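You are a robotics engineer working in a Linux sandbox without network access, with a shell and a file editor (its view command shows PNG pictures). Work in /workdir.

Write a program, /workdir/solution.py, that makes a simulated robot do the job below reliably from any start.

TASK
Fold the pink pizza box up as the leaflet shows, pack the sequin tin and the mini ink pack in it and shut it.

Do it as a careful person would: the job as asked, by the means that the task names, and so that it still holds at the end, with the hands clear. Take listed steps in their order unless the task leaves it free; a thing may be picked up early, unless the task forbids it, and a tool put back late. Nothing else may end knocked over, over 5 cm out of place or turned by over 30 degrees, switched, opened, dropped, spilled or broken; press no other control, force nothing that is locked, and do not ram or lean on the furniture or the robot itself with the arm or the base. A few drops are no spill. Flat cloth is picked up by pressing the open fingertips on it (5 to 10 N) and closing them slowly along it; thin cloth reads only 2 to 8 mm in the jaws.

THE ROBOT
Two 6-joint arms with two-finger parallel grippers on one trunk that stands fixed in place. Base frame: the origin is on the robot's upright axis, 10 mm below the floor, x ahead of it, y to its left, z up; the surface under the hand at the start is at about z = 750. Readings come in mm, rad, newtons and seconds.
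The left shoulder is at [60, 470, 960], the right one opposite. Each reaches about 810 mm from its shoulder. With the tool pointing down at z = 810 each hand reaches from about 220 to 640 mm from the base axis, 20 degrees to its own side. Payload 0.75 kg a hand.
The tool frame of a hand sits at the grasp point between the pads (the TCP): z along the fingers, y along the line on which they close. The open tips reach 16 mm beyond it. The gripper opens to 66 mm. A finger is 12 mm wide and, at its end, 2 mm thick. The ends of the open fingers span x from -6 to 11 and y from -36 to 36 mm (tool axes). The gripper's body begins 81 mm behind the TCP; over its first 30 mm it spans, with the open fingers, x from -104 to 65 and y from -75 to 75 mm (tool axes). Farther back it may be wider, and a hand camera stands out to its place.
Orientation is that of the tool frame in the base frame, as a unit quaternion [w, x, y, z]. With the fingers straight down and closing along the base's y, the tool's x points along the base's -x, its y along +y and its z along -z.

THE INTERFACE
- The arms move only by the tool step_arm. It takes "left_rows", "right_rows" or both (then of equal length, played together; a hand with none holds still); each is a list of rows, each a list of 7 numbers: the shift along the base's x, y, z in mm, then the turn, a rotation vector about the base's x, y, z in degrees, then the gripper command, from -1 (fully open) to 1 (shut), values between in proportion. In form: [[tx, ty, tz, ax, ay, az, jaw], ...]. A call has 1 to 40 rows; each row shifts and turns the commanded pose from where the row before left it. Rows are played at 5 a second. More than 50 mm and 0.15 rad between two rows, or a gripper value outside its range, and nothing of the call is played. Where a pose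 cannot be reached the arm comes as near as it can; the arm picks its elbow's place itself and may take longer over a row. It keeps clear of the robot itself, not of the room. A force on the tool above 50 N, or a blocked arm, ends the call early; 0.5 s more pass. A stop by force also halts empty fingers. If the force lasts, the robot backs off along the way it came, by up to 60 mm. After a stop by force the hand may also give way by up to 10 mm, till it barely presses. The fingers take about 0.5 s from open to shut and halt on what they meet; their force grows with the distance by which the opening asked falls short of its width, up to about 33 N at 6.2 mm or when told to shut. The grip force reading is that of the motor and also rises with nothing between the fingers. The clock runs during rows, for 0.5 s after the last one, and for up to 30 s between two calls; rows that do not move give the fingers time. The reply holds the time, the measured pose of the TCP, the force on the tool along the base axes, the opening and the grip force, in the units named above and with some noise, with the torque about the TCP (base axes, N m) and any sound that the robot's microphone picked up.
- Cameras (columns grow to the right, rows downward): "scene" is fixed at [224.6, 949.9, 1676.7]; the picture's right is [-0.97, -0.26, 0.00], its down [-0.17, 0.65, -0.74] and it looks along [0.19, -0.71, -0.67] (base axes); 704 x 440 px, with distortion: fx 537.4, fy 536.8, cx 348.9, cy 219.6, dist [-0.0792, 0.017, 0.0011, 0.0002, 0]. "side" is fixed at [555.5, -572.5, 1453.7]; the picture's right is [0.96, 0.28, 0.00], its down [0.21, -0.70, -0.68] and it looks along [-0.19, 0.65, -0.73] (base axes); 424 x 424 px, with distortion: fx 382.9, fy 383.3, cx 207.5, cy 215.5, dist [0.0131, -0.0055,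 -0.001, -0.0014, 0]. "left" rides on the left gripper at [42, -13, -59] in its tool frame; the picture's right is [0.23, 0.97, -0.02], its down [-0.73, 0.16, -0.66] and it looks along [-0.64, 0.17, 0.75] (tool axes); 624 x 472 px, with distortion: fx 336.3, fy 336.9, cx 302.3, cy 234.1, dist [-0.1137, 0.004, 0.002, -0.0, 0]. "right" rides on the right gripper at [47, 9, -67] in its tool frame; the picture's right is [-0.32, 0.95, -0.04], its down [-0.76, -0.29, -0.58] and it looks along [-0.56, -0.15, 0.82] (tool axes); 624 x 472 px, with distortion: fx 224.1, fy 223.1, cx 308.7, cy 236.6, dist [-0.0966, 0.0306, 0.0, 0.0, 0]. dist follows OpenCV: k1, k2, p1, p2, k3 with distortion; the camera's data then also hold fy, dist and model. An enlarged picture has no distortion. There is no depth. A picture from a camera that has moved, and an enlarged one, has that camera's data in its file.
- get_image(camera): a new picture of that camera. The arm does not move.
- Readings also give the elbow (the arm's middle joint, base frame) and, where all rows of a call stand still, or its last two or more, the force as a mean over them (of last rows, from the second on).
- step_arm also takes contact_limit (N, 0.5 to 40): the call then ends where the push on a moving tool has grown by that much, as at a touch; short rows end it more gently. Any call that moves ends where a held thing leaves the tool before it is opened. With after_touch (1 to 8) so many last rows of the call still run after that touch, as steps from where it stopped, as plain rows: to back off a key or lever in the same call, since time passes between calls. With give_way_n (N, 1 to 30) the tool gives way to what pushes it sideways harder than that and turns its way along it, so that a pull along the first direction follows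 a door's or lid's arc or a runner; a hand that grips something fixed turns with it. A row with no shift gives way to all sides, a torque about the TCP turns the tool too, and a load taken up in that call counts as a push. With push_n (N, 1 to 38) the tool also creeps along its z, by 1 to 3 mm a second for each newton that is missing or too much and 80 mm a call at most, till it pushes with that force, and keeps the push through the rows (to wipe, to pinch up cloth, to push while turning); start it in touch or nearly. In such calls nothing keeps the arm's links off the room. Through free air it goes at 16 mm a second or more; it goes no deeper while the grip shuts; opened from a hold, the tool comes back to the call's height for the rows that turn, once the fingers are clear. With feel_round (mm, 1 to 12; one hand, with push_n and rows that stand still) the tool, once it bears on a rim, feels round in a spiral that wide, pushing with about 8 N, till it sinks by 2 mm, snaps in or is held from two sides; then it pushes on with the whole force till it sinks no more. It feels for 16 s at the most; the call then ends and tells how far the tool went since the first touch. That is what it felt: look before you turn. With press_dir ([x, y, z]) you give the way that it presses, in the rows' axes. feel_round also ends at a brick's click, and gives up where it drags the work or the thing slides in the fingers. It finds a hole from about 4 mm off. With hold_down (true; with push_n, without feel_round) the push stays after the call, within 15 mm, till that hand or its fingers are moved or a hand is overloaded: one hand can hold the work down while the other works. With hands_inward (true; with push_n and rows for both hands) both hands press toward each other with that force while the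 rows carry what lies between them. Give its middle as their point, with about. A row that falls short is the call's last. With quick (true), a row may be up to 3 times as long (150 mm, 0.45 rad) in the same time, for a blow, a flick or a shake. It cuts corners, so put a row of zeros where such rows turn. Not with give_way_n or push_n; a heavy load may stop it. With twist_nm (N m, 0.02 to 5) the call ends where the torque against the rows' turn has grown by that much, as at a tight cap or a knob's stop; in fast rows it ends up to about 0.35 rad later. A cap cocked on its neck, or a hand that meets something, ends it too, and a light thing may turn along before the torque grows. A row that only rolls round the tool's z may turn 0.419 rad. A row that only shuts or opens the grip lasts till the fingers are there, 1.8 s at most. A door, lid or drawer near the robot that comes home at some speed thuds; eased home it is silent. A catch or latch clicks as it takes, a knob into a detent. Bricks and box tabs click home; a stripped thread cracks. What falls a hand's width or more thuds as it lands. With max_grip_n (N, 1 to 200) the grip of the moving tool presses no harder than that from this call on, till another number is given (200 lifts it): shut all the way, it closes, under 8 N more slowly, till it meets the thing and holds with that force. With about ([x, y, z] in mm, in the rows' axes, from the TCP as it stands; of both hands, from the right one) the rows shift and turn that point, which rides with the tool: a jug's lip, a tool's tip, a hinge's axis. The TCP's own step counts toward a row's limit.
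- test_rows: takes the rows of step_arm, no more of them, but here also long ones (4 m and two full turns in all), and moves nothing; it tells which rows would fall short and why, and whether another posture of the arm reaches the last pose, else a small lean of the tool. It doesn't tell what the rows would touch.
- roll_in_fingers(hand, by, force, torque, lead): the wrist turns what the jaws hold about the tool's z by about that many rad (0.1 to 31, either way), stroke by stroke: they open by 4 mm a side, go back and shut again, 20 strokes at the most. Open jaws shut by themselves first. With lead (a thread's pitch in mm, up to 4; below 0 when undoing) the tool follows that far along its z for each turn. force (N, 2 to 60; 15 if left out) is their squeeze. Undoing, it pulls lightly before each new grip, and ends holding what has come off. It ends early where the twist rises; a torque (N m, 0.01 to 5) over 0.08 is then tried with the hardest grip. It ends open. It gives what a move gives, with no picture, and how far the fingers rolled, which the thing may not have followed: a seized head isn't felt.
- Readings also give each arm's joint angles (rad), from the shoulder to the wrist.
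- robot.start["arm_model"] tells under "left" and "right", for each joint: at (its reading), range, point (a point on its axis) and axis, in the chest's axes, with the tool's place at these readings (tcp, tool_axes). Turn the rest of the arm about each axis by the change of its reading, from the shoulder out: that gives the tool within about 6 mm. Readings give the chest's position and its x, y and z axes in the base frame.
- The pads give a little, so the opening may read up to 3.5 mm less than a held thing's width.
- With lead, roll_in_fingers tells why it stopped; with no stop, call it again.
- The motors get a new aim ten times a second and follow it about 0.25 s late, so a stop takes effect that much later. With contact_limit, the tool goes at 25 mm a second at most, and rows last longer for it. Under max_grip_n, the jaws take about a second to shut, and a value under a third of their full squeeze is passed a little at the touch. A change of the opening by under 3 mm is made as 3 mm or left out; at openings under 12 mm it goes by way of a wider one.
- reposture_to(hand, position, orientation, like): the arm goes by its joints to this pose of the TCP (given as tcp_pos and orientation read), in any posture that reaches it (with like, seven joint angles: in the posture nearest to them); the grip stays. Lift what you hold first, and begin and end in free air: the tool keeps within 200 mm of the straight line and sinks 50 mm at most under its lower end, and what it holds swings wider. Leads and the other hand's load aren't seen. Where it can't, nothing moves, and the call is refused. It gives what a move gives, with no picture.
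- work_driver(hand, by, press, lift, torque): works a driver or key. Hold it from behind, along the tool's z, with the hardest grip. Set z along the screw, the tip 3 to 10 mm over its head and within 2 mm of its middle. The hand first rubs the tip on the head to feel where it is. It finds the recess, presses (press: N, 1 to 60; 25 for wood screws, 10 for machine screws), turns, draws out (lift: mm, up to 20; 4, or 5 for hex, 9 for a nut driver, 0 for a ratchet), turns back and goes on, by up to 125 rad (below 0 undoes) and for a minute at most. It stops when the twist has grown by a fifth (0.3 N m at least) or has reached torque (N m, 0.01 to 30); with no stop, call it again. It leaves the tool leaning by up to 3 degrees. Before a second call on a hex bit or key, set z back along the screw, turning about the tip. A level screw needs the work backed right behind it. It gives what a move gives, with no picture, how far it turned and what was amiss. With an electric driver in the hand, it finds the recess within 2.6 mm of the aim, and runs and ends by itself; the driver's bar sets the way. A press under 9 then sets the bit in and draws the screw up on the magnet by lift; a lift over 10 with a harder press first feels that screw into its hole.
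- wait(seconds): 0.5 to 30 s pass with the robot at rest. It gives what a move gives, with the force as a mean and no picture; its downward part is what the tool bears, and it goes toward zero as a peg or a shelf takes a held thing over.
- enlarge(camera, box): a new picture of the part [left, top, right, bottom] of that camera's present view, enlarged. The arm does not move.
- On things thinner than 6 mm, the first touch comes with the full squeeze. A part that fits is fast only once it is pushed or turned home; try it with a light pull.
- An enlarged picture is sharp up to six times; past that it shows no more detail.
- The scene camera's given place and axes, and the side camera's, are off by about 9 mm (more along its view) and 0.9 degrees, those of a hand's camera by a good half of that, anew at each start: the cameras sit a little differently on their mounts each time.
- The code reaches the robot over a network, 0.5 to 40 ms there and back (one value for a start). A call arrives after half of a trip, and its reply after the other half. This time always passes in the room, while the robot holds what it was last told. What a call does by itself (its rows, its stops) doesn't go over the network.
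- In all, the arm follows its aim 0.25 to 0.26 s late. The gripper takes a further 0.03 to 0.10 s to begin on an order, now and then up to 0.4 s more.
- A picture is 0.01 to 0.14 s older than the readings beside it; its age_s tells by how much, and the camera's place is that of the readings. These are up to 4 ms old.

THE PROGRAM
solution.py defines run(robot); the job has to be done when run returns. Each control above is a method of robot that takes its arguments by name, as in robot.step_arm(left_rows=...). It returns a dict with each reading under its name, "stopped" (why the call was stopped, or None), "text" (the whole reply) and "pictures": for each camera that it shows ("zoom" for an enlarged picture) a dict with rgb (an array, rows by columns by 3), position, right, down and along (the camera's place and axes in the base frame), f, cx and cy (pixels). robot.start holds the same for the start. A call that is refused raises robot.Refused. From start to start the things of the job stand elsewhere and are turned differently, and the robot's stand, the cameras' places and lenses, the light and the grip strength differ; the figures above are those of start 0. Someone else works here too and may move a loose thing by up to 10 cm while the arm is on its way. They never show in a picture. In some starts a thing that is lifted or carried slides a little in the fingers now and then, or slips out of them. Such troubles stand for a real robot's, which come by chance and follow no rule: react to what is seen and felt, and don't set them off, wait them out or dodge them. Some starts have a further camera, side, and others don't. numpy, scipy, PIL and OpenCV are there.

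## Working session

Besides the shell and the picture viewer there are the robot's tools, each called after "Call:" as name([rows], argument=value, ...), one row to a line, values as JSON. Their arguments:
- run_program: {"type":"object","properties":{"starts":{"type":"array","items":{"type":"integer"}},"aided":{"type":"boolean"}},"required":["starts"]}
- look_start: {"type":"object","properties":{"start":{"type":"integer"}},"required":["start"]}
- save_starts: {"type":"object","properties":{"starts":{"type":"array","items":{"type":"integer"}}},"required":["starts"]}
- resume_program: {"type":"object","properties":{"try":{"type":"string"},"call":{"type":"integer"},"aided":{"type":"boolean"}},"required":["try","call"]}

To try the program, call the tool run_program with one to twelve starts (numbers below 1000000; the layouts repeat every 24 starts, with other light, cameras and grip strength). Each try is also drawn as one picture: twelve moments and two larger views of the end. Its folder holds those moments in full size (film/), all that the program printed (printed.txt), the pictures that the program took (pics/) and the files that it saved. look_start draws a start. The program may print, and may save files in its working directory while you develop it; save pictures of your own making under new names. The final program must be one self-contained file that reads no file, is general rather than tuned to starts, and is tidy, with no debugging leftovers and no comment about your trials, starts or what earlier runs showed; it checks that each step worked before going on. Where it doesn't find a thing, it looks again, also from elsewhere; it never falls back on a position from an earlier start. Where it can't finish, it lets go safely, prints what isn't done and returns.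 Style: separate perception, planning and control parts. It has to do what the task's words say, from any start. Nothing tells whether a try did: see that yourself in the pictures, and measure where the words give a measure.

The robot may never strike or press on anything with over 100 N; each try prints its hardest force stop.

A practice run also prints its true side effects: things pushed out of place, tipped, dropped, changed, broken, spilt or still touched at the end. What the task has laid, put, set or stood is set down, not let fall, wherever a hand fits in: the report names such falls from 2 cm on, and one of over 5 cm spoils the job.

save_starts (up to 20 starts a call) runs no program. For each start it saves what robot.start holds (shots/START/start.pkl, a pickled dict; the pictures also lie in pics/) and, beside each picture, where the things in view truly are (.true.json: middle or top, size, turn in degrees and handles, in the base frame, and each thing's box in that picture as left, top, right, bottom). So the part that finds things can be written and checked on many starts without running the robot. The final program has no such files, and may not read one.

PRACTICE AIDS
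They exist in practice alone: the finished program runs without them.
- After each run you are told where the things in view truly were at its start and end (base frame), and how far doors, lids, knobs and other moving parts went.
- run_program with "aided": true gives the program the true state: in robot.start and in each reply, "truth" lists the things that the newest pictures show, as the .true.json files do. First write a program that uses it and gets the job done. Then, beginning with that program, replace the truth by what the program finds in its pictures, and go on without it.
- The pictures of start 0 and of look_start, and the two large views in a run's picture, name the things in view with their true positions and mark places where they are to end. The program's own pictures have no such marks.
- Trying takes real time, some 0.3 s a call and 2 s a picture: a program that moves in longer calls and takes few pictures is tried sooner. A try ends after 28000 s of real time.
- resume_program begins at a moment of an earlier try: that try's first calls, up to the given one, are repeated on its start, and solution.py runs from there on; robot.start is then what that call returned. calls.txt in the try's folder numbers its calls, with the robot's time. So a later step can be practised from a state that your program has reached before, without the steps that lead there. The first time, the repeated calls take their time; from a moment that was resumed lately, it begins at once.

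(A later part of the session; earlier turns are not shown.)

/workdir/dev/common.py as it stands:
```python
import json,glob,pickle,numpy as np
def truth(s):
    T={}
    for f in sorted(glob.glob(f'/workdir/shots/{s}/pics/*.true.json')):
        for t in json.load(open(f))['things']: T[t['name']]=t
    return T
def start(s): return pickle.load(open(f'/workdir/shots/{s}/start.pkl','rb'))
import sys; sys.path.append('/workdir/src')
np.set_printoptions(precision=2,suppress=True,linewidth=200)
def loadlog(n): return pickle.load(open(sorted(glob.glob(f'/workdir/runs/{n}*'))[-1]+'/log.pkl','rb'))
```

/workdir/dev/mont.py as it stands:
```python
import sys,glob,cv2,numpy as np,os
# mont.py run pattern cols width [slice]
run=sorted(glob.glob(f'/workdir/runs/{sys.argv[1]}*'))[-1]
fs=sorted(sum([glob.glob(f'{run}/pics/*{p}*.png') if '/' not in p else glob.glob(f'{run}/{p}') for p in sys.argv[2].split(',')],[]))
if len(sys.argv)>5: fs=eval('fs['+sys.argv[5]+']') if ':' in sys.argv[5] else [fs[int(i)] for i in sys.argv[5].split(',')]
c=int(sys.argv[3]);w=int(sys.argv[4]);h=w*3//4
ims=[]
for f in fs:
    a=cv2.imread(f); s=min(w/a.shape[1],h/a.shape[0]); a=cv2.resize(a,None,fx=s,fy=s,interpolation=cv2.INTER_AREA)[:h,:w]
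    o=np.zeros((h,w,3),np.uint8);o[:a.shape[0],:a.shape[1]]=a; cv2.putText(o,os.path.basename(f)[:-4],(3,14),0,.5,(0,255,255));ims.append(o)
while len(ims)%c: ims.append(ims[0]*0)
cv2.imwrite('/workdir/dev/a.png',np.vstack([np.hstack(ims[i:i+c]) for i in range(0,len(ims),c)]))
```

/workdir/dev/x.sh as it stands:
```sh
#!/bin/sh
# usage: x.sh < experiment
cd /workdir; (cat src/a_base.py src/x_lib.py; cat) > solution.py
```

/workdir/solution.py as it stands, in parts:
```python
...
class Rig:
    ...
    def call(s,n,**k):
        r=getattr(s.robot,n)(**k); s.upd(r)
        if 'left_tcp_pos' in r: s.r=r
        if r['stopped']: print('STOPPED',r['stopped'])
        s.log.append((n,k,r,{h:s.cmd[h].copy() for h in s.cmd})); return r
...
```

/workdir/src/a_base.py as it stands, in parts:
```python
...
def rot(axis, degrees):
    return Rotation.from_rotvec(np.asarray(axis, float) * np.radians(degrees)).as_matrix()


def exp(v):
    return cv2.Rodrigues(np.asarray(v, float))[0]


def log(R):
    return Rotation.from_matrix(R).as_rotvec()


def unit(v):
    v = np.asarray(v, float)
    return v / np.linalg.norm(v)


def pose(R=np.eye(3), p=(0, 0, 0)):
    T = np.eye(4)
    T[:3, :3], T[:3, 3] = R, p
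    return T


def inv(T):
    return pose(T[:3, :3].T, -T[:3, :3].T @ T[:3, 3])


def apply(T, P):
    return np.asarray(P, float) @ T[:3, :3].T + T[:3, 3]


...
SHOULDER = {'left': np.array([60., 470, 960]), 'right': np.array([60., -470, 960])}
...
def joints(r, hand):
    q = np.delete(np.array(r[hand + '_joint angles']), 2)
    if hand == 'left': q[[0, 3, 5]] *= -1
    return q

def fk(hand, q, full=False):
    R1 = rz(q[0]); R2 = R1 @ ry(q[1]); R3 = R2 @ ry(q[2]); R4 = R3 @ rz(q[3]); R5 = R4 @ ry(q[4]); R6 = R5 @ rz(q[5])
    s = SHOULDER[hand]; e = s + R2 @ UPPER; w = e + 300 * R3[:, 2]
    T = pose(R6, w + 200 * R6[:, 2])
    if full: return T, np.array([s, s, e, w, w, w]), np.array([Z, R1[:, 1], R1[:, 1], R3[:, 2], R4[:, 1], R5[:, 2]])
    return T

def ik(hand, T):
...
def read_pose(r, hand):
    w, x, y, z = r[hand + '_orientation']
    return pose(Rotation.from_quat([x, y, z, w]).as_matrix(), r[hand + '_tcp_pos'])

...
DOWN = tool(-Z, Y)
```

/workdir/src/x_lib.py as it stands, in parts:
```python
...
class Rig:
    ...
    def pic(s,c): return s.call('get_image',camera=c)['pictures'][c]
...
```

Call:
run_program(starts=[7], aided=true)

```text
start 7: the program ran to its end; ended at 72 s after 84 calls; force stops 0; side effects: the hand isn't clear of swap box; picture: runs/006_start7/film.png
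truly, at the start (base frame, mm): pink pizza box middle [365.0, 43.0, 741.0], turned -3.0 degrees; sequin tin middle [318.0, -362.0, 756.0], turned -56.0 degrees; pink pizza box inside top [365.0, 45.0, 742.0], turned -3.0 degrees; mini ink pack middle [277.0, -282.0, 756.0], turned 89.0 degrees; small project board middle [292.0, -316.0, 744.0], turned 12.0 degrees; pink pizza box left side middle [258.0, 50.0, 741.0], turned to -0.0 degrees (shut 90.0, open 0.0); pink pizza box left front ear middle [253.0, -42.0, 741.0], turned to -0.0 degrees (shut 90.0, open 0.0); pink pizza box front wall middle [359.0, -47.0, 741.0], turned to -0.0 degrees (shut 90.0, open 0.0); pink pizza box left back ear middle [263.0, 139.0, 741.0], turned to 0.0 degrees (shut 90.0, open 0.0); pink pizza box wall top middle [358.0, -76.0, 741.0], turned to -0.0 degrees (shut 90.0, open 0.0); pink pizza box back wall middle [370.0, 134.0, 741.0], turned to -0.0 degrees (shut 90.0, open 0.0); pink pizza box inner wall middle [356.0, -103.0, 741.0], turned to 0.0 degrees (shut 90.0, open 0.0); pink pizza box right side middle [471.0, 37.0, 741.0], turned to -0.0 degrees (shut 90.0, open 0.0); pink pizza box right front ear middle [466.0, -54.0, 741.0], turned to -0.0 degrees (shut 90.0, open 0.0); pink pizza box left lid wing middle [278.0, 230.0, 741.0], turned to 0.0 degrees (shut 90.0, open 0.0); teal dotty washi roll middle [311.0, -610.0, 747.0], turned -123.0 degrees
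truly, at the end (base frame, mm): pink pizza box middle [362.0, 46.0, 741.0], turned -3.0 degrees; sequin tin middle [318.0, -362.0, 756.0], turned -56.0 degrees; pink pizza box inside top [362.0, 48.0, 742.0], turned -3.0 degrees; mini ink pack middle [277.0, -282.0, 756.0], turned 89.0 degrees; pink pizza box back wall middle [367.0, 137.0, 741.0], turned to -0.0 degrees (shut 90.0, open 0.0); pink pizza box left back ear middle [260.0, 142.0, 741.0], turned to 0.1 degrees (shut 90.0, open 0.0); pink pizza box lid middle [372.0, 224.0, 741.0], turned to 0.0 degrees (shut 90.0, open 0.0); pink pizza box right back ear middle [473.0, 130.0, 741.0], turned to 0.0 degrees (shut 90.0, open 0.0); pink pizza box left side middle [255.0, 52.0, 741.0], turned to 0.0 degrees (shut 90.0, open 0.0); pink pizza box right side middle [469.0, 40.0, 741.0], turned to 0.0 degrees (shut 90.0, open 0.0); pink pizza box left lid wing middle [275.0, 233.0, 741.0], turned to 0.0 degrees (shut 90.0, open 0.0); pink pizza box right lid wing middle [469.0, 222.0, 741.0], turned to 0.0 degrees (shut 90.0, open 0.0); pink pizza box front wall middle [357.0, -44.0, 741.0], turned to 0.0 degrees (shut 90.0, open 0.0); pink pizza box wall top middle [355.0, -73.0, 741.0], turned to -0.0 degrees (shut 90.0, open 0.0); pink pizza box lid flap middle [376.0, 306.0, 741.0], turned to 0.0 degrees (shut 90.0, open 0.0); pink pizza box left front ear middle [250.0, -39.0, 741.0], turned to -0.0 degrees (shut 90.0, open 0.0)
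truly, parts that move: pink pizza box left side turns from 90 (shut) to 0 (open) degrees: -0 at the start, -0 to -0 on the way, 0 at the end; pink pizza box left front ear turns from 90 (shut) to 0 (open) degrees: -0 at the start, -0 to -0 on the way, -0 at the end; pink pizza box front wall turns from 90 (shut) to 0 (open) degrees: -0 at the start, -0 to -0 on the way, 0 at the end; pink pizza box left back ear turns from 90 (shut) to 0 (open) degrees: 0 at the start, 0 to 0.1 on the way, 0.1 at the end; pink pizza box wall top turns from 90 (shut) to 0 (open) degrees: -0 at the start, -0 to -0 on the way, -0 at the end; pink pizza box back wall turns from 90 (shut) to 0 (open) degrees: -0 at the start, -0 to 0.1 on the way, -0 at the end; pink pizza box inner wall turns from 90 (shut) to 0 (open) degrees: 0 at the start, 0 to 0 on the way, 0 at the end; pink pizza box right side turns from 90 (shut) to 0 (open) degrees: -0 at the start, -0 to -0 on the way, 0 at the end
STOPPED stopped in row 5 (left hand): the force on the tool changed by as much as was asked; the commanded pose now lies on the row's line, as far along as the tool got
```

```bash
cd /workdir/dev && cat > j2.py <<'E'
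from common import *; from a_base import *
np.set_printoptions(precision=1)
L=loadlog('006');h='left'
for i,(n,k,r,c) in enumerate(L[1:]):
    if 'time' not in r: continue
    q=joints(r,h); qc=ik(h,c[h])
    print(i+1,*np.array(k.get('left_rows',[[0]*3])[0][:3]).round().astype(int),'z',r[h+'_tcp_pos'][2],'e',*(np.array(r[h+'_tcp_pos'])-c[h][:3,3]).round(1),'q',*np.degrees(q-qc).round(1)[[0,1,2,4]],'F',*np.round(r[h+'_force']).astype(int),r['stopped'] or '')
E
python3 j2.py
```

```text
1 7 6 -21 z 827.8 e -2.6 2.4 10.8 q -0.1 -2.0 1.4 -0.1 F 2 -2 4 
2 0 0 3 z 826.5 e -2.2 2.7 6.5 q -0.0 -1.6 1.6 -0.7 F -2 2 1 
3 0 0 3 z 826.5 e -2.7 3.2 3.5 q -0.0 -1.3 1.7 -0.9 F -1 1 1 
4 0 0 3 z 826.3 e -2.9 3.4 0.3 q -0.0 -1.0 1.8 -1.2 F -1 0 0 
5 0 0 3 z 826.4 e -3.2 5.1 -2.6 q 0.1 -0.8 2.0 -1.2 F -1 0 -2 
6 0 0 3 z 826.6 e -4.1 6.2 -5.4 q 0.1 -0.5 2.1 -1.3 F -2 2 -2 
7 0 0 3 z 826.6 e -5.0 7.4 -8.4 q 0.1 -0.2 2.3 -1.3 F -1 1 -4 
8 0 0 3 z 827.3 e -5.6 8.0 -10.7 q 0.1 0.1 2.3 -1.2 F -2 2 -6 
9 0 0 -3 z 827.6 e -5.6 8.0 -7.4 q 0.1 -0.2 2.1 -0.7 F 0 0 -3 
10 0 0 -3 z 827.4 e -4.8 7.0 -4.6 q 0.1 -0.5 1.9 -0.6 F 0 -1 -1 
11 0 0 -3 z 827.5 e -3.6 5.6 -1.5 q 0.1 -0.8 1.8 -0.6 F 3 -5 0 
12 0 0 -3 z 827.3 e -3.0 4.9 1.3 q 0.1 -1.0 1.7 -0.5 F 1 -2 2 
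13 0 0 -3 z 827.1 e -2.2 4.0 4.1 q 0.1 -1.3 1.5 -0.5 F 0 -1 2 
14 0 0 -3 z 826.7 e -1.3 3.0 6.7 q 0.1 -1.6 1.5 -0.7 F 3 -4 3 
15 0 0 -3 z 825.7 e -0.7 2.1 8.7 q 0.1 -1.8 1.4 -0.7 F 2 -2 4 
16 3 0 0 z 822.8 e -3.5 3.1 5.8 q -0.1 -1.7 2.0 -1.0 F -7 7 1 
17 3 0 0 z 822.1 e -4.1 3.4 5.1 q -0.2 -1.8 2.2 -1.1 F -9 10 0 
18 3 0 0 z 821.6 e -4.5 3.5 4.6 q -0.1 -1.7 2.2 -1.1 F -8 10 0 
19 3 0 0 z 821.1 e -4.8 3.7 4.1 q -0.2 -1.8 2.4 -1.2 F -9 10 1 
20 3 0 0 z 820.7 e -4.1 3.6 3.7 q -0.1 -1.7 2.3 -1.2 F -9 9 1 
21 3 0 0 z 821.3 e -4.3 4.2 4.3 q -0.0 -1.7 2.4 -1.3 F -9 8 1 
22 3 0 0 z 821.4 e -4.6 4.6 4.4 q -0.1 -1.9 2.7 -1.3 F -9 10 0 
23 -3 0 0 z 821.4 e -1.5 4.6 4.4 q 0.2 -1.5 2.0 -1.0 F 1 1 1 
24 -3 0 0 z 820.8 e -0.4 4.3 3.8 q 0.3 -1.2 1.5 -0.7 F 4 -5 2 
25 -3 0 0 z 817.9 e -0.3 4.8 0.9 q 0.4 -0.8 1.5 -0.7 F 5 -6 1 
26 -3 0 0 z 815.7 e -0.3 5.6 -1.3 q 0.4 -0.5 1.2 -0.6 F 6 -6 0 
27 -3 0 0 z 812.2 e -2.0 6.3 -4.8 q 0.3 -0.2 1.4 -0.7 F 8 -8 -2 
28 -3 0 0 z 809.5 e -2.1 6.8 -7.5 q 0.3 0.2 1.4 -0.8 F 8 -8 -3 
29 -3 0 0 z 807.5 e -2.5 7.2 -9.5 q 0.3 0.4 1.4 -0.7 F 10 -11 -4 
30 0 3 0 z 807.5 e -4.2 5.7 -9.5 q 0.1 0.5 1.3 -0.6 F 8 -11 -3 
31 0 3 0 z 808.4 e -5.2 6.0 -8.6 q 0.0 0.3 1.5 -0.6 F 9 -11 -2 
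32 0 3 0 z 808.8 e -5.0 5.2 -8.2 q 0.0 0.3 1.3 -0.5 F 10 -10 -5 
33 0 3 0 z 809.5 e -4.8 6.0 -7.5 q 0.1 0.2 1.4 -0.5 F 8 -11 -4 
34 0 3 0 z 809.3 e -4.9 5.1 -7.7 q -0.1 0.3 1.2 -0.4 F 8 -10 -4 
35 0 3 0 z 808.8 e -4.4 5.3 -8.2 q 0.1 0.4 1.2 -0.5 F 9 -10 -3 
36 0 3 0 z 808.9 e -4.7 5.2 -8.1 q 0.0 0.4 1.3 -0.6 F 8 -10 -3 
37 0 -3 0 z 808.9 e -4.8 8.3 -8.1 q 0.3 0.0 1.9 -0.9 F 0 0 -4 
38 0 -3 0 z 811.1 e -3.6 8.7 -5.9 q 0.3 -0.3 2.1 -1.1 F -4 5 -4 
39 0 -3 0 z 813.9 e -3.3 7.9 -3.1 q 0.3 -0.7 2.2 -1.1 F -5 6 -3 
40 0 -3 0 z 816.2 e -2.8 7.3 -0.8 q 0.4 -1.1 2.3 -1.2 F -6 7 -2 
41 0 -3 0 z 818.7 e -3.2 6.7 1.7 q 0.2 -1.5 2.4 -1.2 F -6 8 0 
42 0 -3 0 z 821.6 e -2.8 6.4 4.6 q 0.3 -1.9 2.5 -1.3 F -7 10 1 
43 0 -3 0 z 822.1 e -2.0 6.1 5.1 q 0.3 -1.8 2.3 -1.1 F -7 10 0 
44 0 0 0 z 822.0 e -2.0 5.9 5.0 q 0.3 -1.8 2.3 -1.1 F -8 10 1 
45 0 0 -15 z 796.5 e -0.3 3.0 9.5 q 0.2 -2.0 1.7 -0.7 F 3 -3 4 
46 0 0 -4 z 792.0 e -0.6 3.0 9.0 q 0.2 -1.9 1.8 -0.9 F 2 -3 4 
47 0 0 -4 z 787.5 e -0.7 3.3 8.5 q 0.2 -2.0 2.0 -1.0 F 3 -3 4 
48 0 0 -4 z 784.5 e -0.5 3.1 9.5 q 0.2 -2.0 1.9 -0.9 F 2 -3 4 
49 0 0 -4 z 780.4 e -0.7 3.2 9.4 q 0.2 -2.1 2.0 -0.9 F 3 -2 4 
50 0 0 -4 z 777.0 e -0.7 3.4 10.0 q 0.2 -2.2 1.9 -0.9 F 2 -3 4 
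51 0 0 -4 z 772.1 e -0.7 3.3 9.1 q 0.2 -2.1 1.9 -0.9 F 1 -2 4 
52 0 0 -4 z 768.1 e -0.7 3.2 9.1 q 0.2 -2.0 1.9 -0.9 F 2 -2 3 
53 0 0 -4 z 763.9 e -0.9 3.4 8.9 q 0.2 -2.0 1.9 -0.8 F 2 -1 4 
54 0 0 -4 z 760.1 e -0.8 3.4 9.1 q 0.2 -1.9 1.9 -0.9 F 1 -1 4 
55 0 0 -4 z 758.4 e -0.1 2.7 11.4 q 0.2 -2.4 2.1 -0.9 F 1 -3 7 
56 0 0 -4 z 758.3 e 0.7 1.8 15.3 q 0.2 -2.9 2.1 -0.9 F 2 -1 13 
57 0 0 -4 z 758.4 e 1.3 0.9 19.4 q 0.2 -3.4 2.2 -0.8 F -1 2 16 
58 0 0 -4 z 758.5 e 2.0 -0.0 23.5 q 0.2 -3.9 2.2 -0.7 F -4 6 22 
59 0 0 -4 z 758.4 e 3.2 -1.0 27.4 q 0.2 -4.4 2.3 -0.6 F -8 9 25 
60 0 0 -4 z 758.6 e 4.6 -3.1 31.6 q 0.2 -4.8 2.3 -0.8 F -8 9 30 
61 0 0 -4 z 758.4 e 6.0 -4.5 35.4 q 0.2 -5.2 2.3 -0.7 F -9 11 31 
63 0 0 4 z 758.5 e 6.0 -4.6 31.5 q 0.2 -4.7 2.1 -1.2 F -8 11 28 
64 0 0 4 z 758.6 e 6.0 -4.5 27.6 q 0.2 -4.2 2.0 -1.5 F -5 7 22 
65 0 0 4 z 758.7 e 5.9 -4.5 23.7 q 0.2 -3.7 1.9 -2.0 F -2 4 18 
66 0 0 4 z 758.6 e 4.4 -2.8 19.6 q 0.2 -3.2 1.9 -1.7 F -4 4 14 
67 0 0 4 z 758.5 e 3.3 -1.9 15.5 q 0.2 -2.7 1.8 -1.7 F 0 0 11 
68 0 0 4 z 758.6 e 2.4 -0.8 11.6 q 0.2 -2.2 1.8 -1.9 F 3 -2 8 
69 0 0 4 z 758.8 e 0.9 0.8 7.8 q 0.2 -1.8 1.8 -1.6 F 2 -2 2 
70 0 0 4 z 758.6 e -0.2 2.2 3.6 q 0.2 -1.3 1.8 -1.6 F 4 -6 1 
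71 0 0 4 z 758.5 e -1.4 3.7 -0.5 q 0.2 -0.8 1.7 -1.4 F 4 -5 -1 
72 0 0 4 z 758.5 e -2.5 5.2 -4.5 q 0.2 -0.3 1.7 -1.5 F 7 -8 -3 
73 0 0 4 z 758.5 e -3.7 6.4 -8.5 q 0.2 0.1 1.8 -1.5 F 5 -8 -5 
74 0 0 4 z 761.3 e -4.2 7.3 -9.7 q 0.2 0.2 2.0 -1.6 F 7 -9 -6 
75 0 0 4 z 764.9 e -5.2 8.1 -10.1 q 0.2 0.3 2.0 -1.3 F 4 -5 -6 
76 0 0 4 z 768.3 e -5.1 8.2 -10.7 q 0.2 0.3 2.0 -1.4 F 3 -4 -6 
77 0 0 -4 z 768.1 e -3.1 5.5 39.1 q 0.2 -5.7 2.2 3.5 F 0 0 -1 stopped in row 5 (left hand): the force on the tool changed by as much as was asked; the commanded pose now lies on the row's line, as far along as the tool got
78 0 0 0 z 768.1 e -3.2 5.1 39.1 q 0.2 -5.7 2.2 3.4 F 5 -6 1 
79 0 0 0 z 768.1 e -3.2 5.1 39.1 q 0.2 -5.7 2.2 3.4 F 5 -5 0 
80 0 0 0 z 758.4 e -0.3 1.6 29.4 q 0.2 -4.5 2.2 0.9 F -3 4 12 
81 0 0 0 z 758.4 e -0.3 1.6 29.4 q 0.2 -4.5 2.2 0.9 F -3 4 13 
82 0 0 0 z 758.4 e -0.3 1.6 29.4 q 0.2 -4.5 2.2 0.9 F 2 -2 11 
83 0 0 0 z 758.4 e -0.3 1.6 29.4 q 0.2 -4.5 2.2 0.9 F 1 -1 10 
84 0 0 15 z 765.5 e -6.3 8.7 6.5 q 0.2 -1.7 1.9 1.0 F 2 -1 -6 
```

```bash
cd /workdir && cat > src/b_cam.py <<'E'
from a_base import *

CARD = 1.6
HALF = [(0, -171.3), (27.5, -171.3), (29.5, -173.3), (60.5, -173.3), (62.5, -171.3), (76.2, -171.3), (79.2, -121.4), (83.5, -121.6), (122, -121.6), (132, -101), (132, -62.3), (133, -62.2), (133, 62.2),
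        (132, 62.3), (132, 99.5), (122, 118.6), (83.5, 118.6), (78, 121.7), (86, 123.2), (95.5, 129.5), (105, 140), (114, 154), (123.2, 171.3), (123.2, 216.3), (78, 233.5), (78, 238.6), (73.7, 238.6), (61.7, 282.7), (0, 282.7)]
OUTLINE = np.array(HALF + [(-x, y) for x, y in HALF[-2:0:-1]], float)


class View:
    def __init__(self, pic):
        self.rgb = pic['rgb']
        U, _, V = np.linalg.svd(np.array([pic['right'], pic['down'], pic['along']], float).T)
        self.T = pose(U @ V, pic['position'])
        self.f = np.array([pic['f'], pic.get('fy', pic['f'])], float)
        self.c = np.array([pic['cx'], pic['cy']], float)
        self.dist = np.array(pic.get('dist', np.zeros(5)), float)
        self.size = np.array(self.rgb.shape[1::-1])
        smooth = cv2.GaussianBlur(self.rgb.astype(np.float32), (0, 0), 0.8)
        logs = np.log(smooth + 8)
        self.pink = logs @ np.float32([0.45, -1, 0.55])
        self.grey = smooth.mean(2)

    def pixels(self, C):
        k1, k2, p1, p2, k3 = self.dist
        z = np.maximum(C[..., 2], 1.0)
        x, y = C[..., 0] / z, C[..., 1] / z
        r2 = np.minimum(x * x + y * y, 2.6)
        k = 1 + r2 * (k1 + r2 * (k2 + r2 * k3))
        u = x * k + 2 * p1 * x * y + p2 * (r2 + 2 * x * x)
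        v = y * k + 2 * p2 * x * y + p1 * (r2 + 2 * y * y)
        return np.stack([u, v], -1) * self.f + self.c

    def project(self, P, T=None):
        return self.pixels(apply(inv(self.T if T is None else T), P))

    def inside(self, uv, margin=2):
        return np.all((uv > margin) & (uv < self.size - 1 - margin), -1)


def sample(img, uv):
    return cv2.remap(img, uv[..., 0].astype(np.float32), uv[..., 1].astype(np.float32), cv2.INTER_LINEAR, borderMode=cv2.BORDER_REPLICATE)


def outline_points(step=5):
    P, N = [], []
    for a, b in zip(OUTLINE, np.roll(OUTLINE, -1, 0)):
        n = int(np.linalg.norm(b - a) / step)
        d = unit(b - a)
        for t in (np.arange(n) + .5) / max(n, 1):
            P.append([*(a + t * (b - a)), CARD]); N.append([d[1], -d[0], 0])
    return np.array(P), np.array(N)


def fit_flat(v, T0, reach=(50, 30, 16, 8, 4, 3)):
    """T0: camera in box frame"""
    P, N = outline_points()
    x = np.zeros(6)
    at = lambda x: T0 @ pose(exp(x[:3]), x[3:])
    for w in reach:
        T = at(x)
        uv = v.project(P, T); t = v.project(P + np.cross(Z, N), T) - uv
        n = np.stack([t[:, 1], -t[:, 0]], 1); n /= np.linalg.norm(n, axis=1)[:, None]
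        n *= np.sign(((v.project(P + N, T) - uv) * n).sum(1))[:, None]
        k = max(3, min(w // 2, 8))
        s = np.arange(-w - k, w + k + .1, .5)
        U = uv[:, None] + n[:, None] * s[None, :, None]
        F = sample(v.pink, U); G = sample(v.grey, U)
        ker = np.r_[np.ones(2 * k), 0, -np.ones(2 * k)].astype('f4')[None] / (2 * k)
        D = cv2.filter2D(F, -1, ker)
        ok = cv2.erode(((G > 45) & v.inside(U)).astype('u1'), np.ones((1, 2 * k + 1))) > 0
        D = np.where(ok, D, 0)[:, 2 * k:-2 * k]
        i = D.argmax(1); good = (D.max(1) > .08) & (apply(inv(T), P)[:, 2] > 30)
        hit = (uv + n * s[2 * k:-2 * k][i][:, None])[good]
        f = lambda x: np.r_[((v.project(P[good], at(x)) - hit) * n[good]).sum(1), x[:3] / .08, x[3:] / 15]
        sol = least_squares(f, x, loss='cauchy', f_scale=max(.6, w / 8), x_scale=[.01] * 3 + [2] * 3); x = sol.x
    return at(x), sol.fun[:-6], hit
E
cd dev; cat > c1.py <<'E'
from common import *; from b_cam import *
L=loadlog('005'); b=truth(7)['pink pizza box']; B=pose(rot(Z,-3.3),np.array(b['centre'])-[0,0,.8])
out=[];ims=[]
for n,k,r,c in L[1:]:
    if 'time' in r: last=r
    if n=='get_image' and k['camera'] in SHOULDER:
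        h=k['camera']; v=View(r['pictures'][h]); T,res,hit=fit_flat(v,inv(B)@v.T); T=B@T
        print(h,len(res),'%.2f'%np.median(abs(res)),T[:3,3]-v.T[:3,3],np.degrees(log(T[:3,:3]@v.T[:3,:3].T)))
        out.append((h,last,c[h],v.T,T,len(res),np.median(abs(res))))
        a=v.rgb[:,:,::-1].copy()
        for p in v.project(apply(B,outline_points()[0]),T): cv2.circle(a,tuple(p.round().astype(int)),2,(255,0,0),-1)
        ims.append(cv2.resize(a,(312,236)))
pickle.dump(out,open('c1.pkl','wb'))
cv2.imwrite('a.png',np.vstack([np.hstack(ims[i:i+12:2]) for i in range(0,48,12)]))
E
python3 c1.py | awk 'NR%2'
```

```text
left 153 0.38 [4.57 2.23 5.29] [ 2.13 -0.3   1.72]
left 181 0.44 [1.83 6.16 2.29] [1.6  0.35 1.48]
left 139 0.48 [ 4.52 -3.91  7.5 ] [ 2.99 -0.95  1.17]
left 142 0.48 [4.7  3.64 5.52] [2.1  0.34 1.48]
left 127 0.46 [4.18 2.59 5.25] [1.58 2.02 0.37]
left 205 0.30 [ 5.88 -5.4   8.17] [ 2.13 -1.58  2.02]
left 163 0.05 [3.91 4.41 5.24] [ 1.75 -0.2   2.08]
left 178 0.07 [ 2.29 -2.84 10.35] [2.22 0.98 1.8 ]
left 130 0.42 [ 3.14 -4.58  9.15] [ 1.85 -0.57  2.42]
left 175 0.03 [ 2.05 -3.46  6.65] [ 1.42 -2.01  2.4 ]
left 178 0.04 [-0.07 -1.5   8.12] [1.54 1.21 1.52]
left 89 0.03 [6.85 1.5  5.47] [2.22 0.22 1.87]
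left 98 0.30 [6.19 1.29 7.97] [2.13 0.38 1.66]
left 101 0.38 [ 7.24 -1.6   9.14] [2.47 0.85 1.76]
right 224 0.03 [-6.38  8.5   0.57] [ 4.33 -3.22  2.37]
right 207 0.04 [-4.76  6.81 -1.44] [ 4.18 -3.95  1.83]
right 229 0.04 [-6.63  9.    1.53] [ 4.31 -3.18  2.44]
right 188 0.02 [-10.23   8.77  -1.34] [ 3.94 -0.92  4.02]
right 220 0.02 [-8.88 10.42  1.24] [ 4.2  -2.04  3.21]
right 211 0.04 [-7.43  8.79  0.3 ] [ 4.44 -2.32  3.  ]
right 216 0.02 [-8.89  8.67 -0.7 ] [ 4.23 -1.01  4.1 ]
right 225 0.03 [-10.01   8.2   -3.13] [ 4.83 -0.58  3.68]
right 200 0.03 [-9.13  8.05 -1.14] [ 4.73 -1.53  3.35]
right 224 0.03 [-9.59  8.42 -2.49] [ 4.46 -1.15  3.93]
right 215 0.04 [-6.78  8.86 -0.71] [ 4.34 -2.36  3.33]
```

View /workdir/dev/a.png

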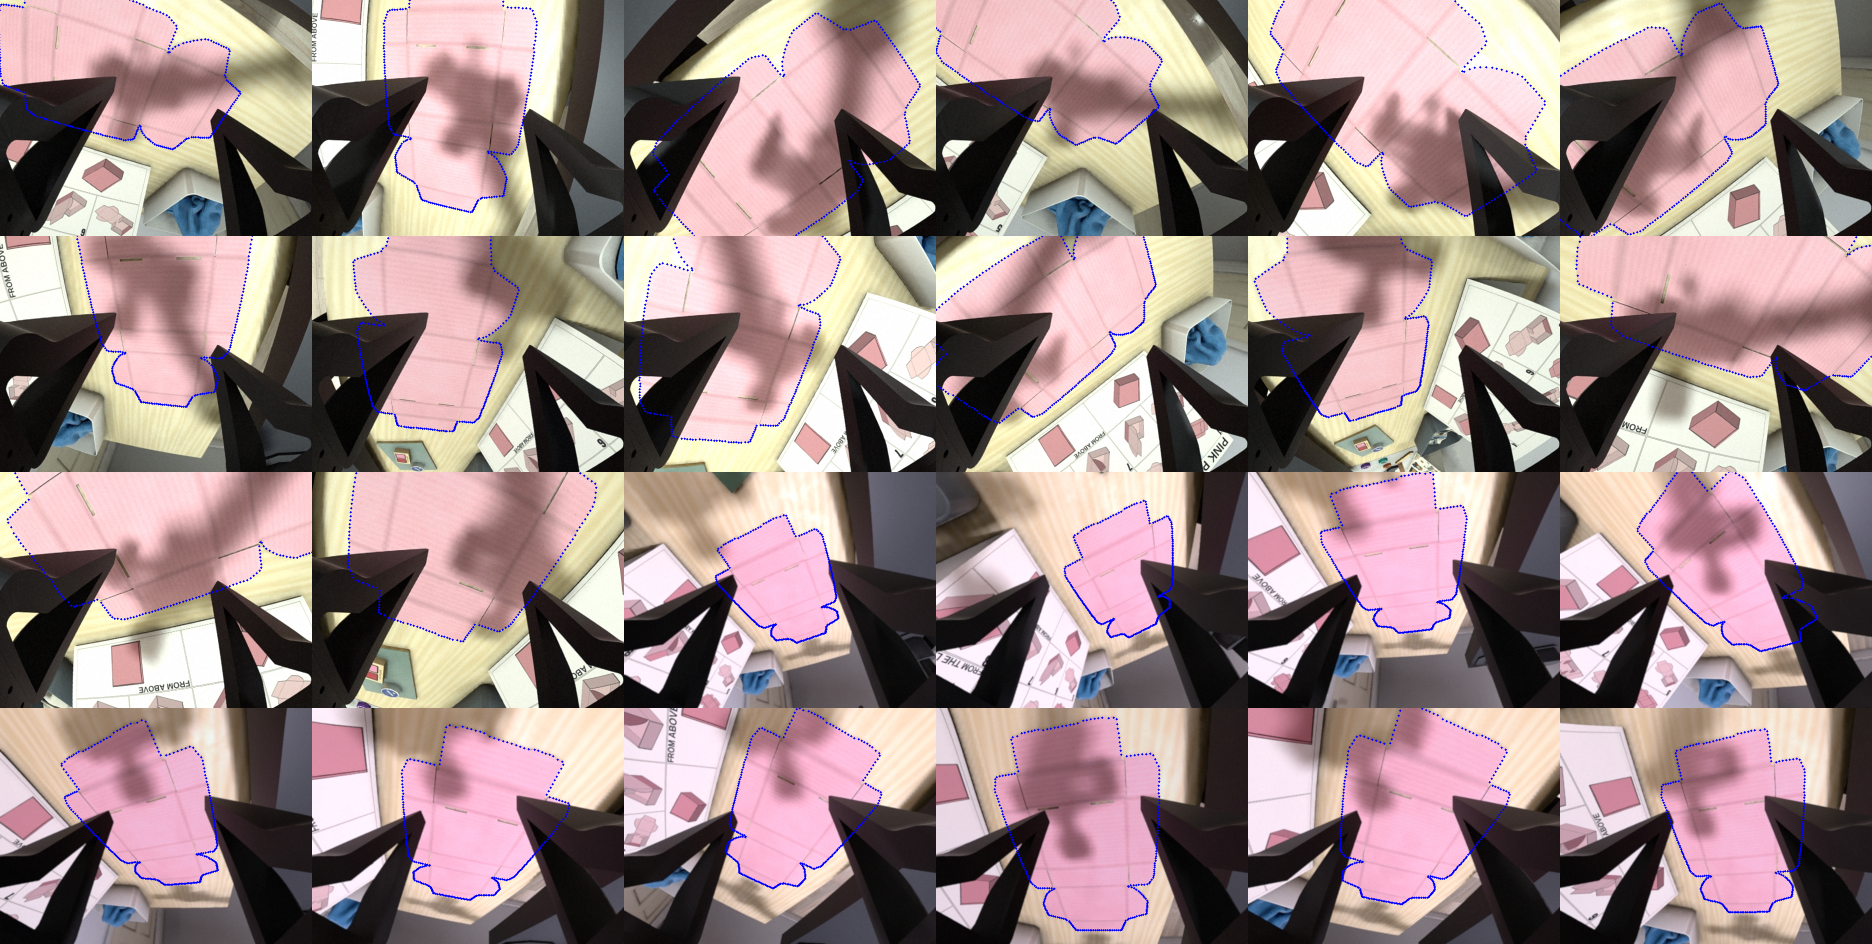

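```bash
cd /workdir/dev; python3 - <<'E'
import re
s=open('../src/b_cam.py').read()
s=s.replace("hit = (uv + n * s[2 * k:-2 * k][i][:, None])[good]","""j = np.clip(i, 2, D.shape[1] - 3); a, b, c = (D[np.arange(len(j)), j + o] for o in (-2, 0, 2))
        hit = (uv + n * (s[2 * k:-2 * k][j] + np.clip(.5 * (a - c) / np.minimum(a - 2 * b + c, -1e-6), -1, 1))[:, None])[good]""")
open('../src/b_cam.py','w').write(s)
E
python3 c1.py | awk '{printf "%s ",$3}'; echo
cat > c2.py <<'E'
from common import *; from b_cam import *
D=pickle.load(open('c1.pkl','rb'))
def grav(h,q):
    T,P,A=fk(h,q,True); w=P[3]; e=P[2]; s=P[0]
    M=[(1,(s+e)/2,.8),(2,(e+w)/2,.75),(5,w+T[:3,2]*90-T[:3,0]*12,.75)]
    return np.array([sum(np.cross(c-P[j],[0,0,-9.81*m])@A[j]/1000 for k,c,m in M if k>=j) for j in range(6)])
for h in SHOULDER:
    S=[d for d in D if d[0]==h]
    C=np.array([inv(read_pose(d[1],h))@d[3] for d in S]); print('mount std',C.std(0)[:3,3],C.std(0)[:3,:3].max(), 'fk-read',np.array([(inv(fk(h,joints(d[1],h)))@read_pose(d[1],h))[:3,3] for d in S]).std(0))
    C=inv(read_pose(S[0][1],h))@S[0][3]
    Q=[joints(d[1],h) for d in S]; G=[grav(h,q) for q in Q]; E=[ik(h,d[2])-q for d,q in zip(S,Q)]; E=np.array(E)-np.mean(E,0)
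    for name,use in (('off',[1,1,0,0,1,0]),('off+sag',[1,1,1,0,1,0]),('off+sag+err',[1,1,1,1,1,0]),('all',[1,1,1,1,1,1])):
        sig=np.r_[[.03]*6,[.008]*3,[4]*3,[.005]*6,[.3]*6,[1e-5,1e-5,.005],[1]*3,[.01]*6]*np.repeat(use,6)
        def res(y):
            x=y*sig; r=[]
            for d,q,g,e in zip(S,Q,G,E):
                T=pose(exp(x[24:27]),x[27:30])@fk(h,q+x[:6]+x[12:18]*g+x[18:24]*e+x[30:36]*np.tanh(g/.05))@inv(fk(h,q))@read_pose(d[1],h)@C@pose(exp(x[6:9]),x[9:12])
                tp=inv(C)@[0,0,16,1]
                r+=[*((T-d[4])@tp)[:3],*np.degrees(log(T[:3,:3]@d[4][:3,:3].T))*4]
            return np.r_[r,y]
        s=least_squares(res,np.zeros(36)); x=s.x*sig; r=s.fun[:-36].reshape(-1,6)
        print(h,name,'rms',r.std(0)/[1,1,1,4,4,4],'off',np.degrees(x[:6]),'cam',np.degrees(x[6:9]),x[9:12],'sag',np.degrees(x[12:18]),x[18:24],np.degrees(x[30:]))
E
python3 c2.py
```

```text
0.26 0.36 0.28 0.24 0.35 0.20 0.23 0.24 0.32 0.15 0.26 0.23 0.18 0.37 0.23 0.23 0.22 0.19 0.19 0.26 0.20 0.26 0.11 0.12 0.26 0.13 0.25 0.16 0.14 0.28 0.15 0.16 0.17 0.20 0.17 0.18 0.15 0.27 0.16 0.19 0.15 0.16 0.19 0.16 0.18 0.17 0.17 0.18 0.19 0.18 
mount std [0.15 0.15 0.18] 0.0013535247840633848 fk-read [0.27 0.3  0.32]
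left off rms [1.28 0.61 0.53 0.14 0.3  0.17] off [ 0.2   0.24 -0.33  1.4   1.97 -2.23] cam [ 0.2  -0.1  -0.29] [ 1.54  6.2  -4.45] sag [-0.  0.  0. -0. -0. -0.] [ 0.  0. -0.  0. -0.  0.] [0. 0. 0. 0. 0. 0.]
left off+sag rms [1.3  0.59 0.53 0.14 0.29 0.17] off [ 0.21  0.11 -0.4   1.4   1.99 -2.24] cam [ 0.2  -0.1  -0.29] [ 1.55  6.12 -4.31] sag [-0.    0.01  0.04  0.02  0.12  0.02] [ 0.  0.  0. -0.  0.  0.] [0. 0. 0. 0. 0. 0.]
left off+sag+err rms [1.29 0.57 0.53 0.14 0.3  0.16] off [ 0.2   0.08 -0.44  1.38  2.02 -2.24] cam [ 0.21 -0.07 -0.27] [ 1.71  6.02 -4.23] sag [0.   0.02 0.03 0.01 0.12 0.01] [ 0.05 -0.   -0.01 -0.04 -0.03 -0.06] [0. 0. 0. 0. 0. 0.]
left all rms [1.3  0.57 0.53 0.14 0.3  0.16] off [ 0.2   0.07 -0.35  1.39  2.04 -2.24] cam [ 0.21 -0.08 -0.27] [ 1.67  5.98 -4.12] sag [0.   0.02 0.01 0.   0.06 0.  ] [ 0.05 -0.01 -0.01 -0.03 -0.02 -0.05] [-0.    0.01 -0.04  0.01  0.03  0.05]
mount std [0.22 0.19 0.18] 0.001327960211123846 fk-read [0.27 0.3  0.3 ]
right off rms [0.41 0.54 0.44 0.09 0.13 0.06] off [ 1.35  0.09 -0.51  1.1  -3.41 -3.22] cam [-0.87 -0.08 -0.3 ] [2.71 2.57 0.15] sag [-0.  0.  0.  0.  0.  0.] [-0. -0. -0. -0.  0.  0.] [0. 0. 0. 0. 0. 0.]
right off+sag rms [0.41 0.58 0.38 0.1  0.12 0.06] off [ 1.33 -0.33 -0.48  1.1  -3.44 -3.19] cam [-0.85 -0.07 -0.3 ] [2.73 2.47 0.42] sag [ 0.    0.04  0.05  0.19 -0.11 -0.01] [-0.  0.  0.  0. -0.  0.] [0. 0. 0. 0. 0. 0.]
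right off+sag+err rms [0.37 0.55 0.31 0.11 0.12 0.07] off [ 1.33 -0.32 -0.38  1.1  -3.45 -3.18] cam [-0.82 -0.07 -0.3 ] [2.65 2.31 0.48] sag [ 0.    0.03  0.02  0.17 -0.1  -0.01] [ 0.06  0.02  0.01 -0.02 -0.06  0.01] [0. 0. 0. 0. 0. 0.]
right all rms [0.39 0.54 0.32 0.12 0.11 0.07] off [ 1.32 -0.3  -0.26  1.1  -3.46 -3.16] cam [-0.85 -0.06 -0.29] [2.73 2.38 0.54] sag [ 0.    0.03  0.02  0.06 -0.   -0.  ] [ 0.06  0.02  0.01  0.04 -0.03 -0.01] [-0.   -0.03 -0.03  0.06 -0.06 -0.1 ]
```

```bash
cd /workdir
dev/x.sh <<'E'
def main(g):
    rng=np.random.default_rng(0)
    for h,sg in (('left',1),('right',-1)):
        T=pose(DOWN,[340,sg*230,960]); g.cmd[h]=T
        g.call('reposture_to',hand=h,position=T[:3,3].tolist(),orientation=[0,0,1,0])
    for i in range(36):
        rows={}
        for h,sg in (('left',1),('right',-1)):
            q0=ik(h,g.cmd[h])
            while 1:
                q=q0+rng.choice([-1,1],6)*np.radians(rng.uniform(2,22 if i%2 else 5,6)); T=fk(h,q); p=T[:3,3]
                if 270<p[0]<450 and 130<sg*p[1]<400 and 860<p[2]<1000 and T[2,2]<-.75 and q[2]>.6 and abs(q[5])<2 and q[4]>.5: break
            rows[h+'_rows']=g.rows(h,[fk(h,q0+(q-q0)*t) for t in np.linspace(0,1,13 if i%2 else 7)[1:]],None,50,8.5)
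        g.call('step_arm',**rows)
E
```

```text
(no output)
```

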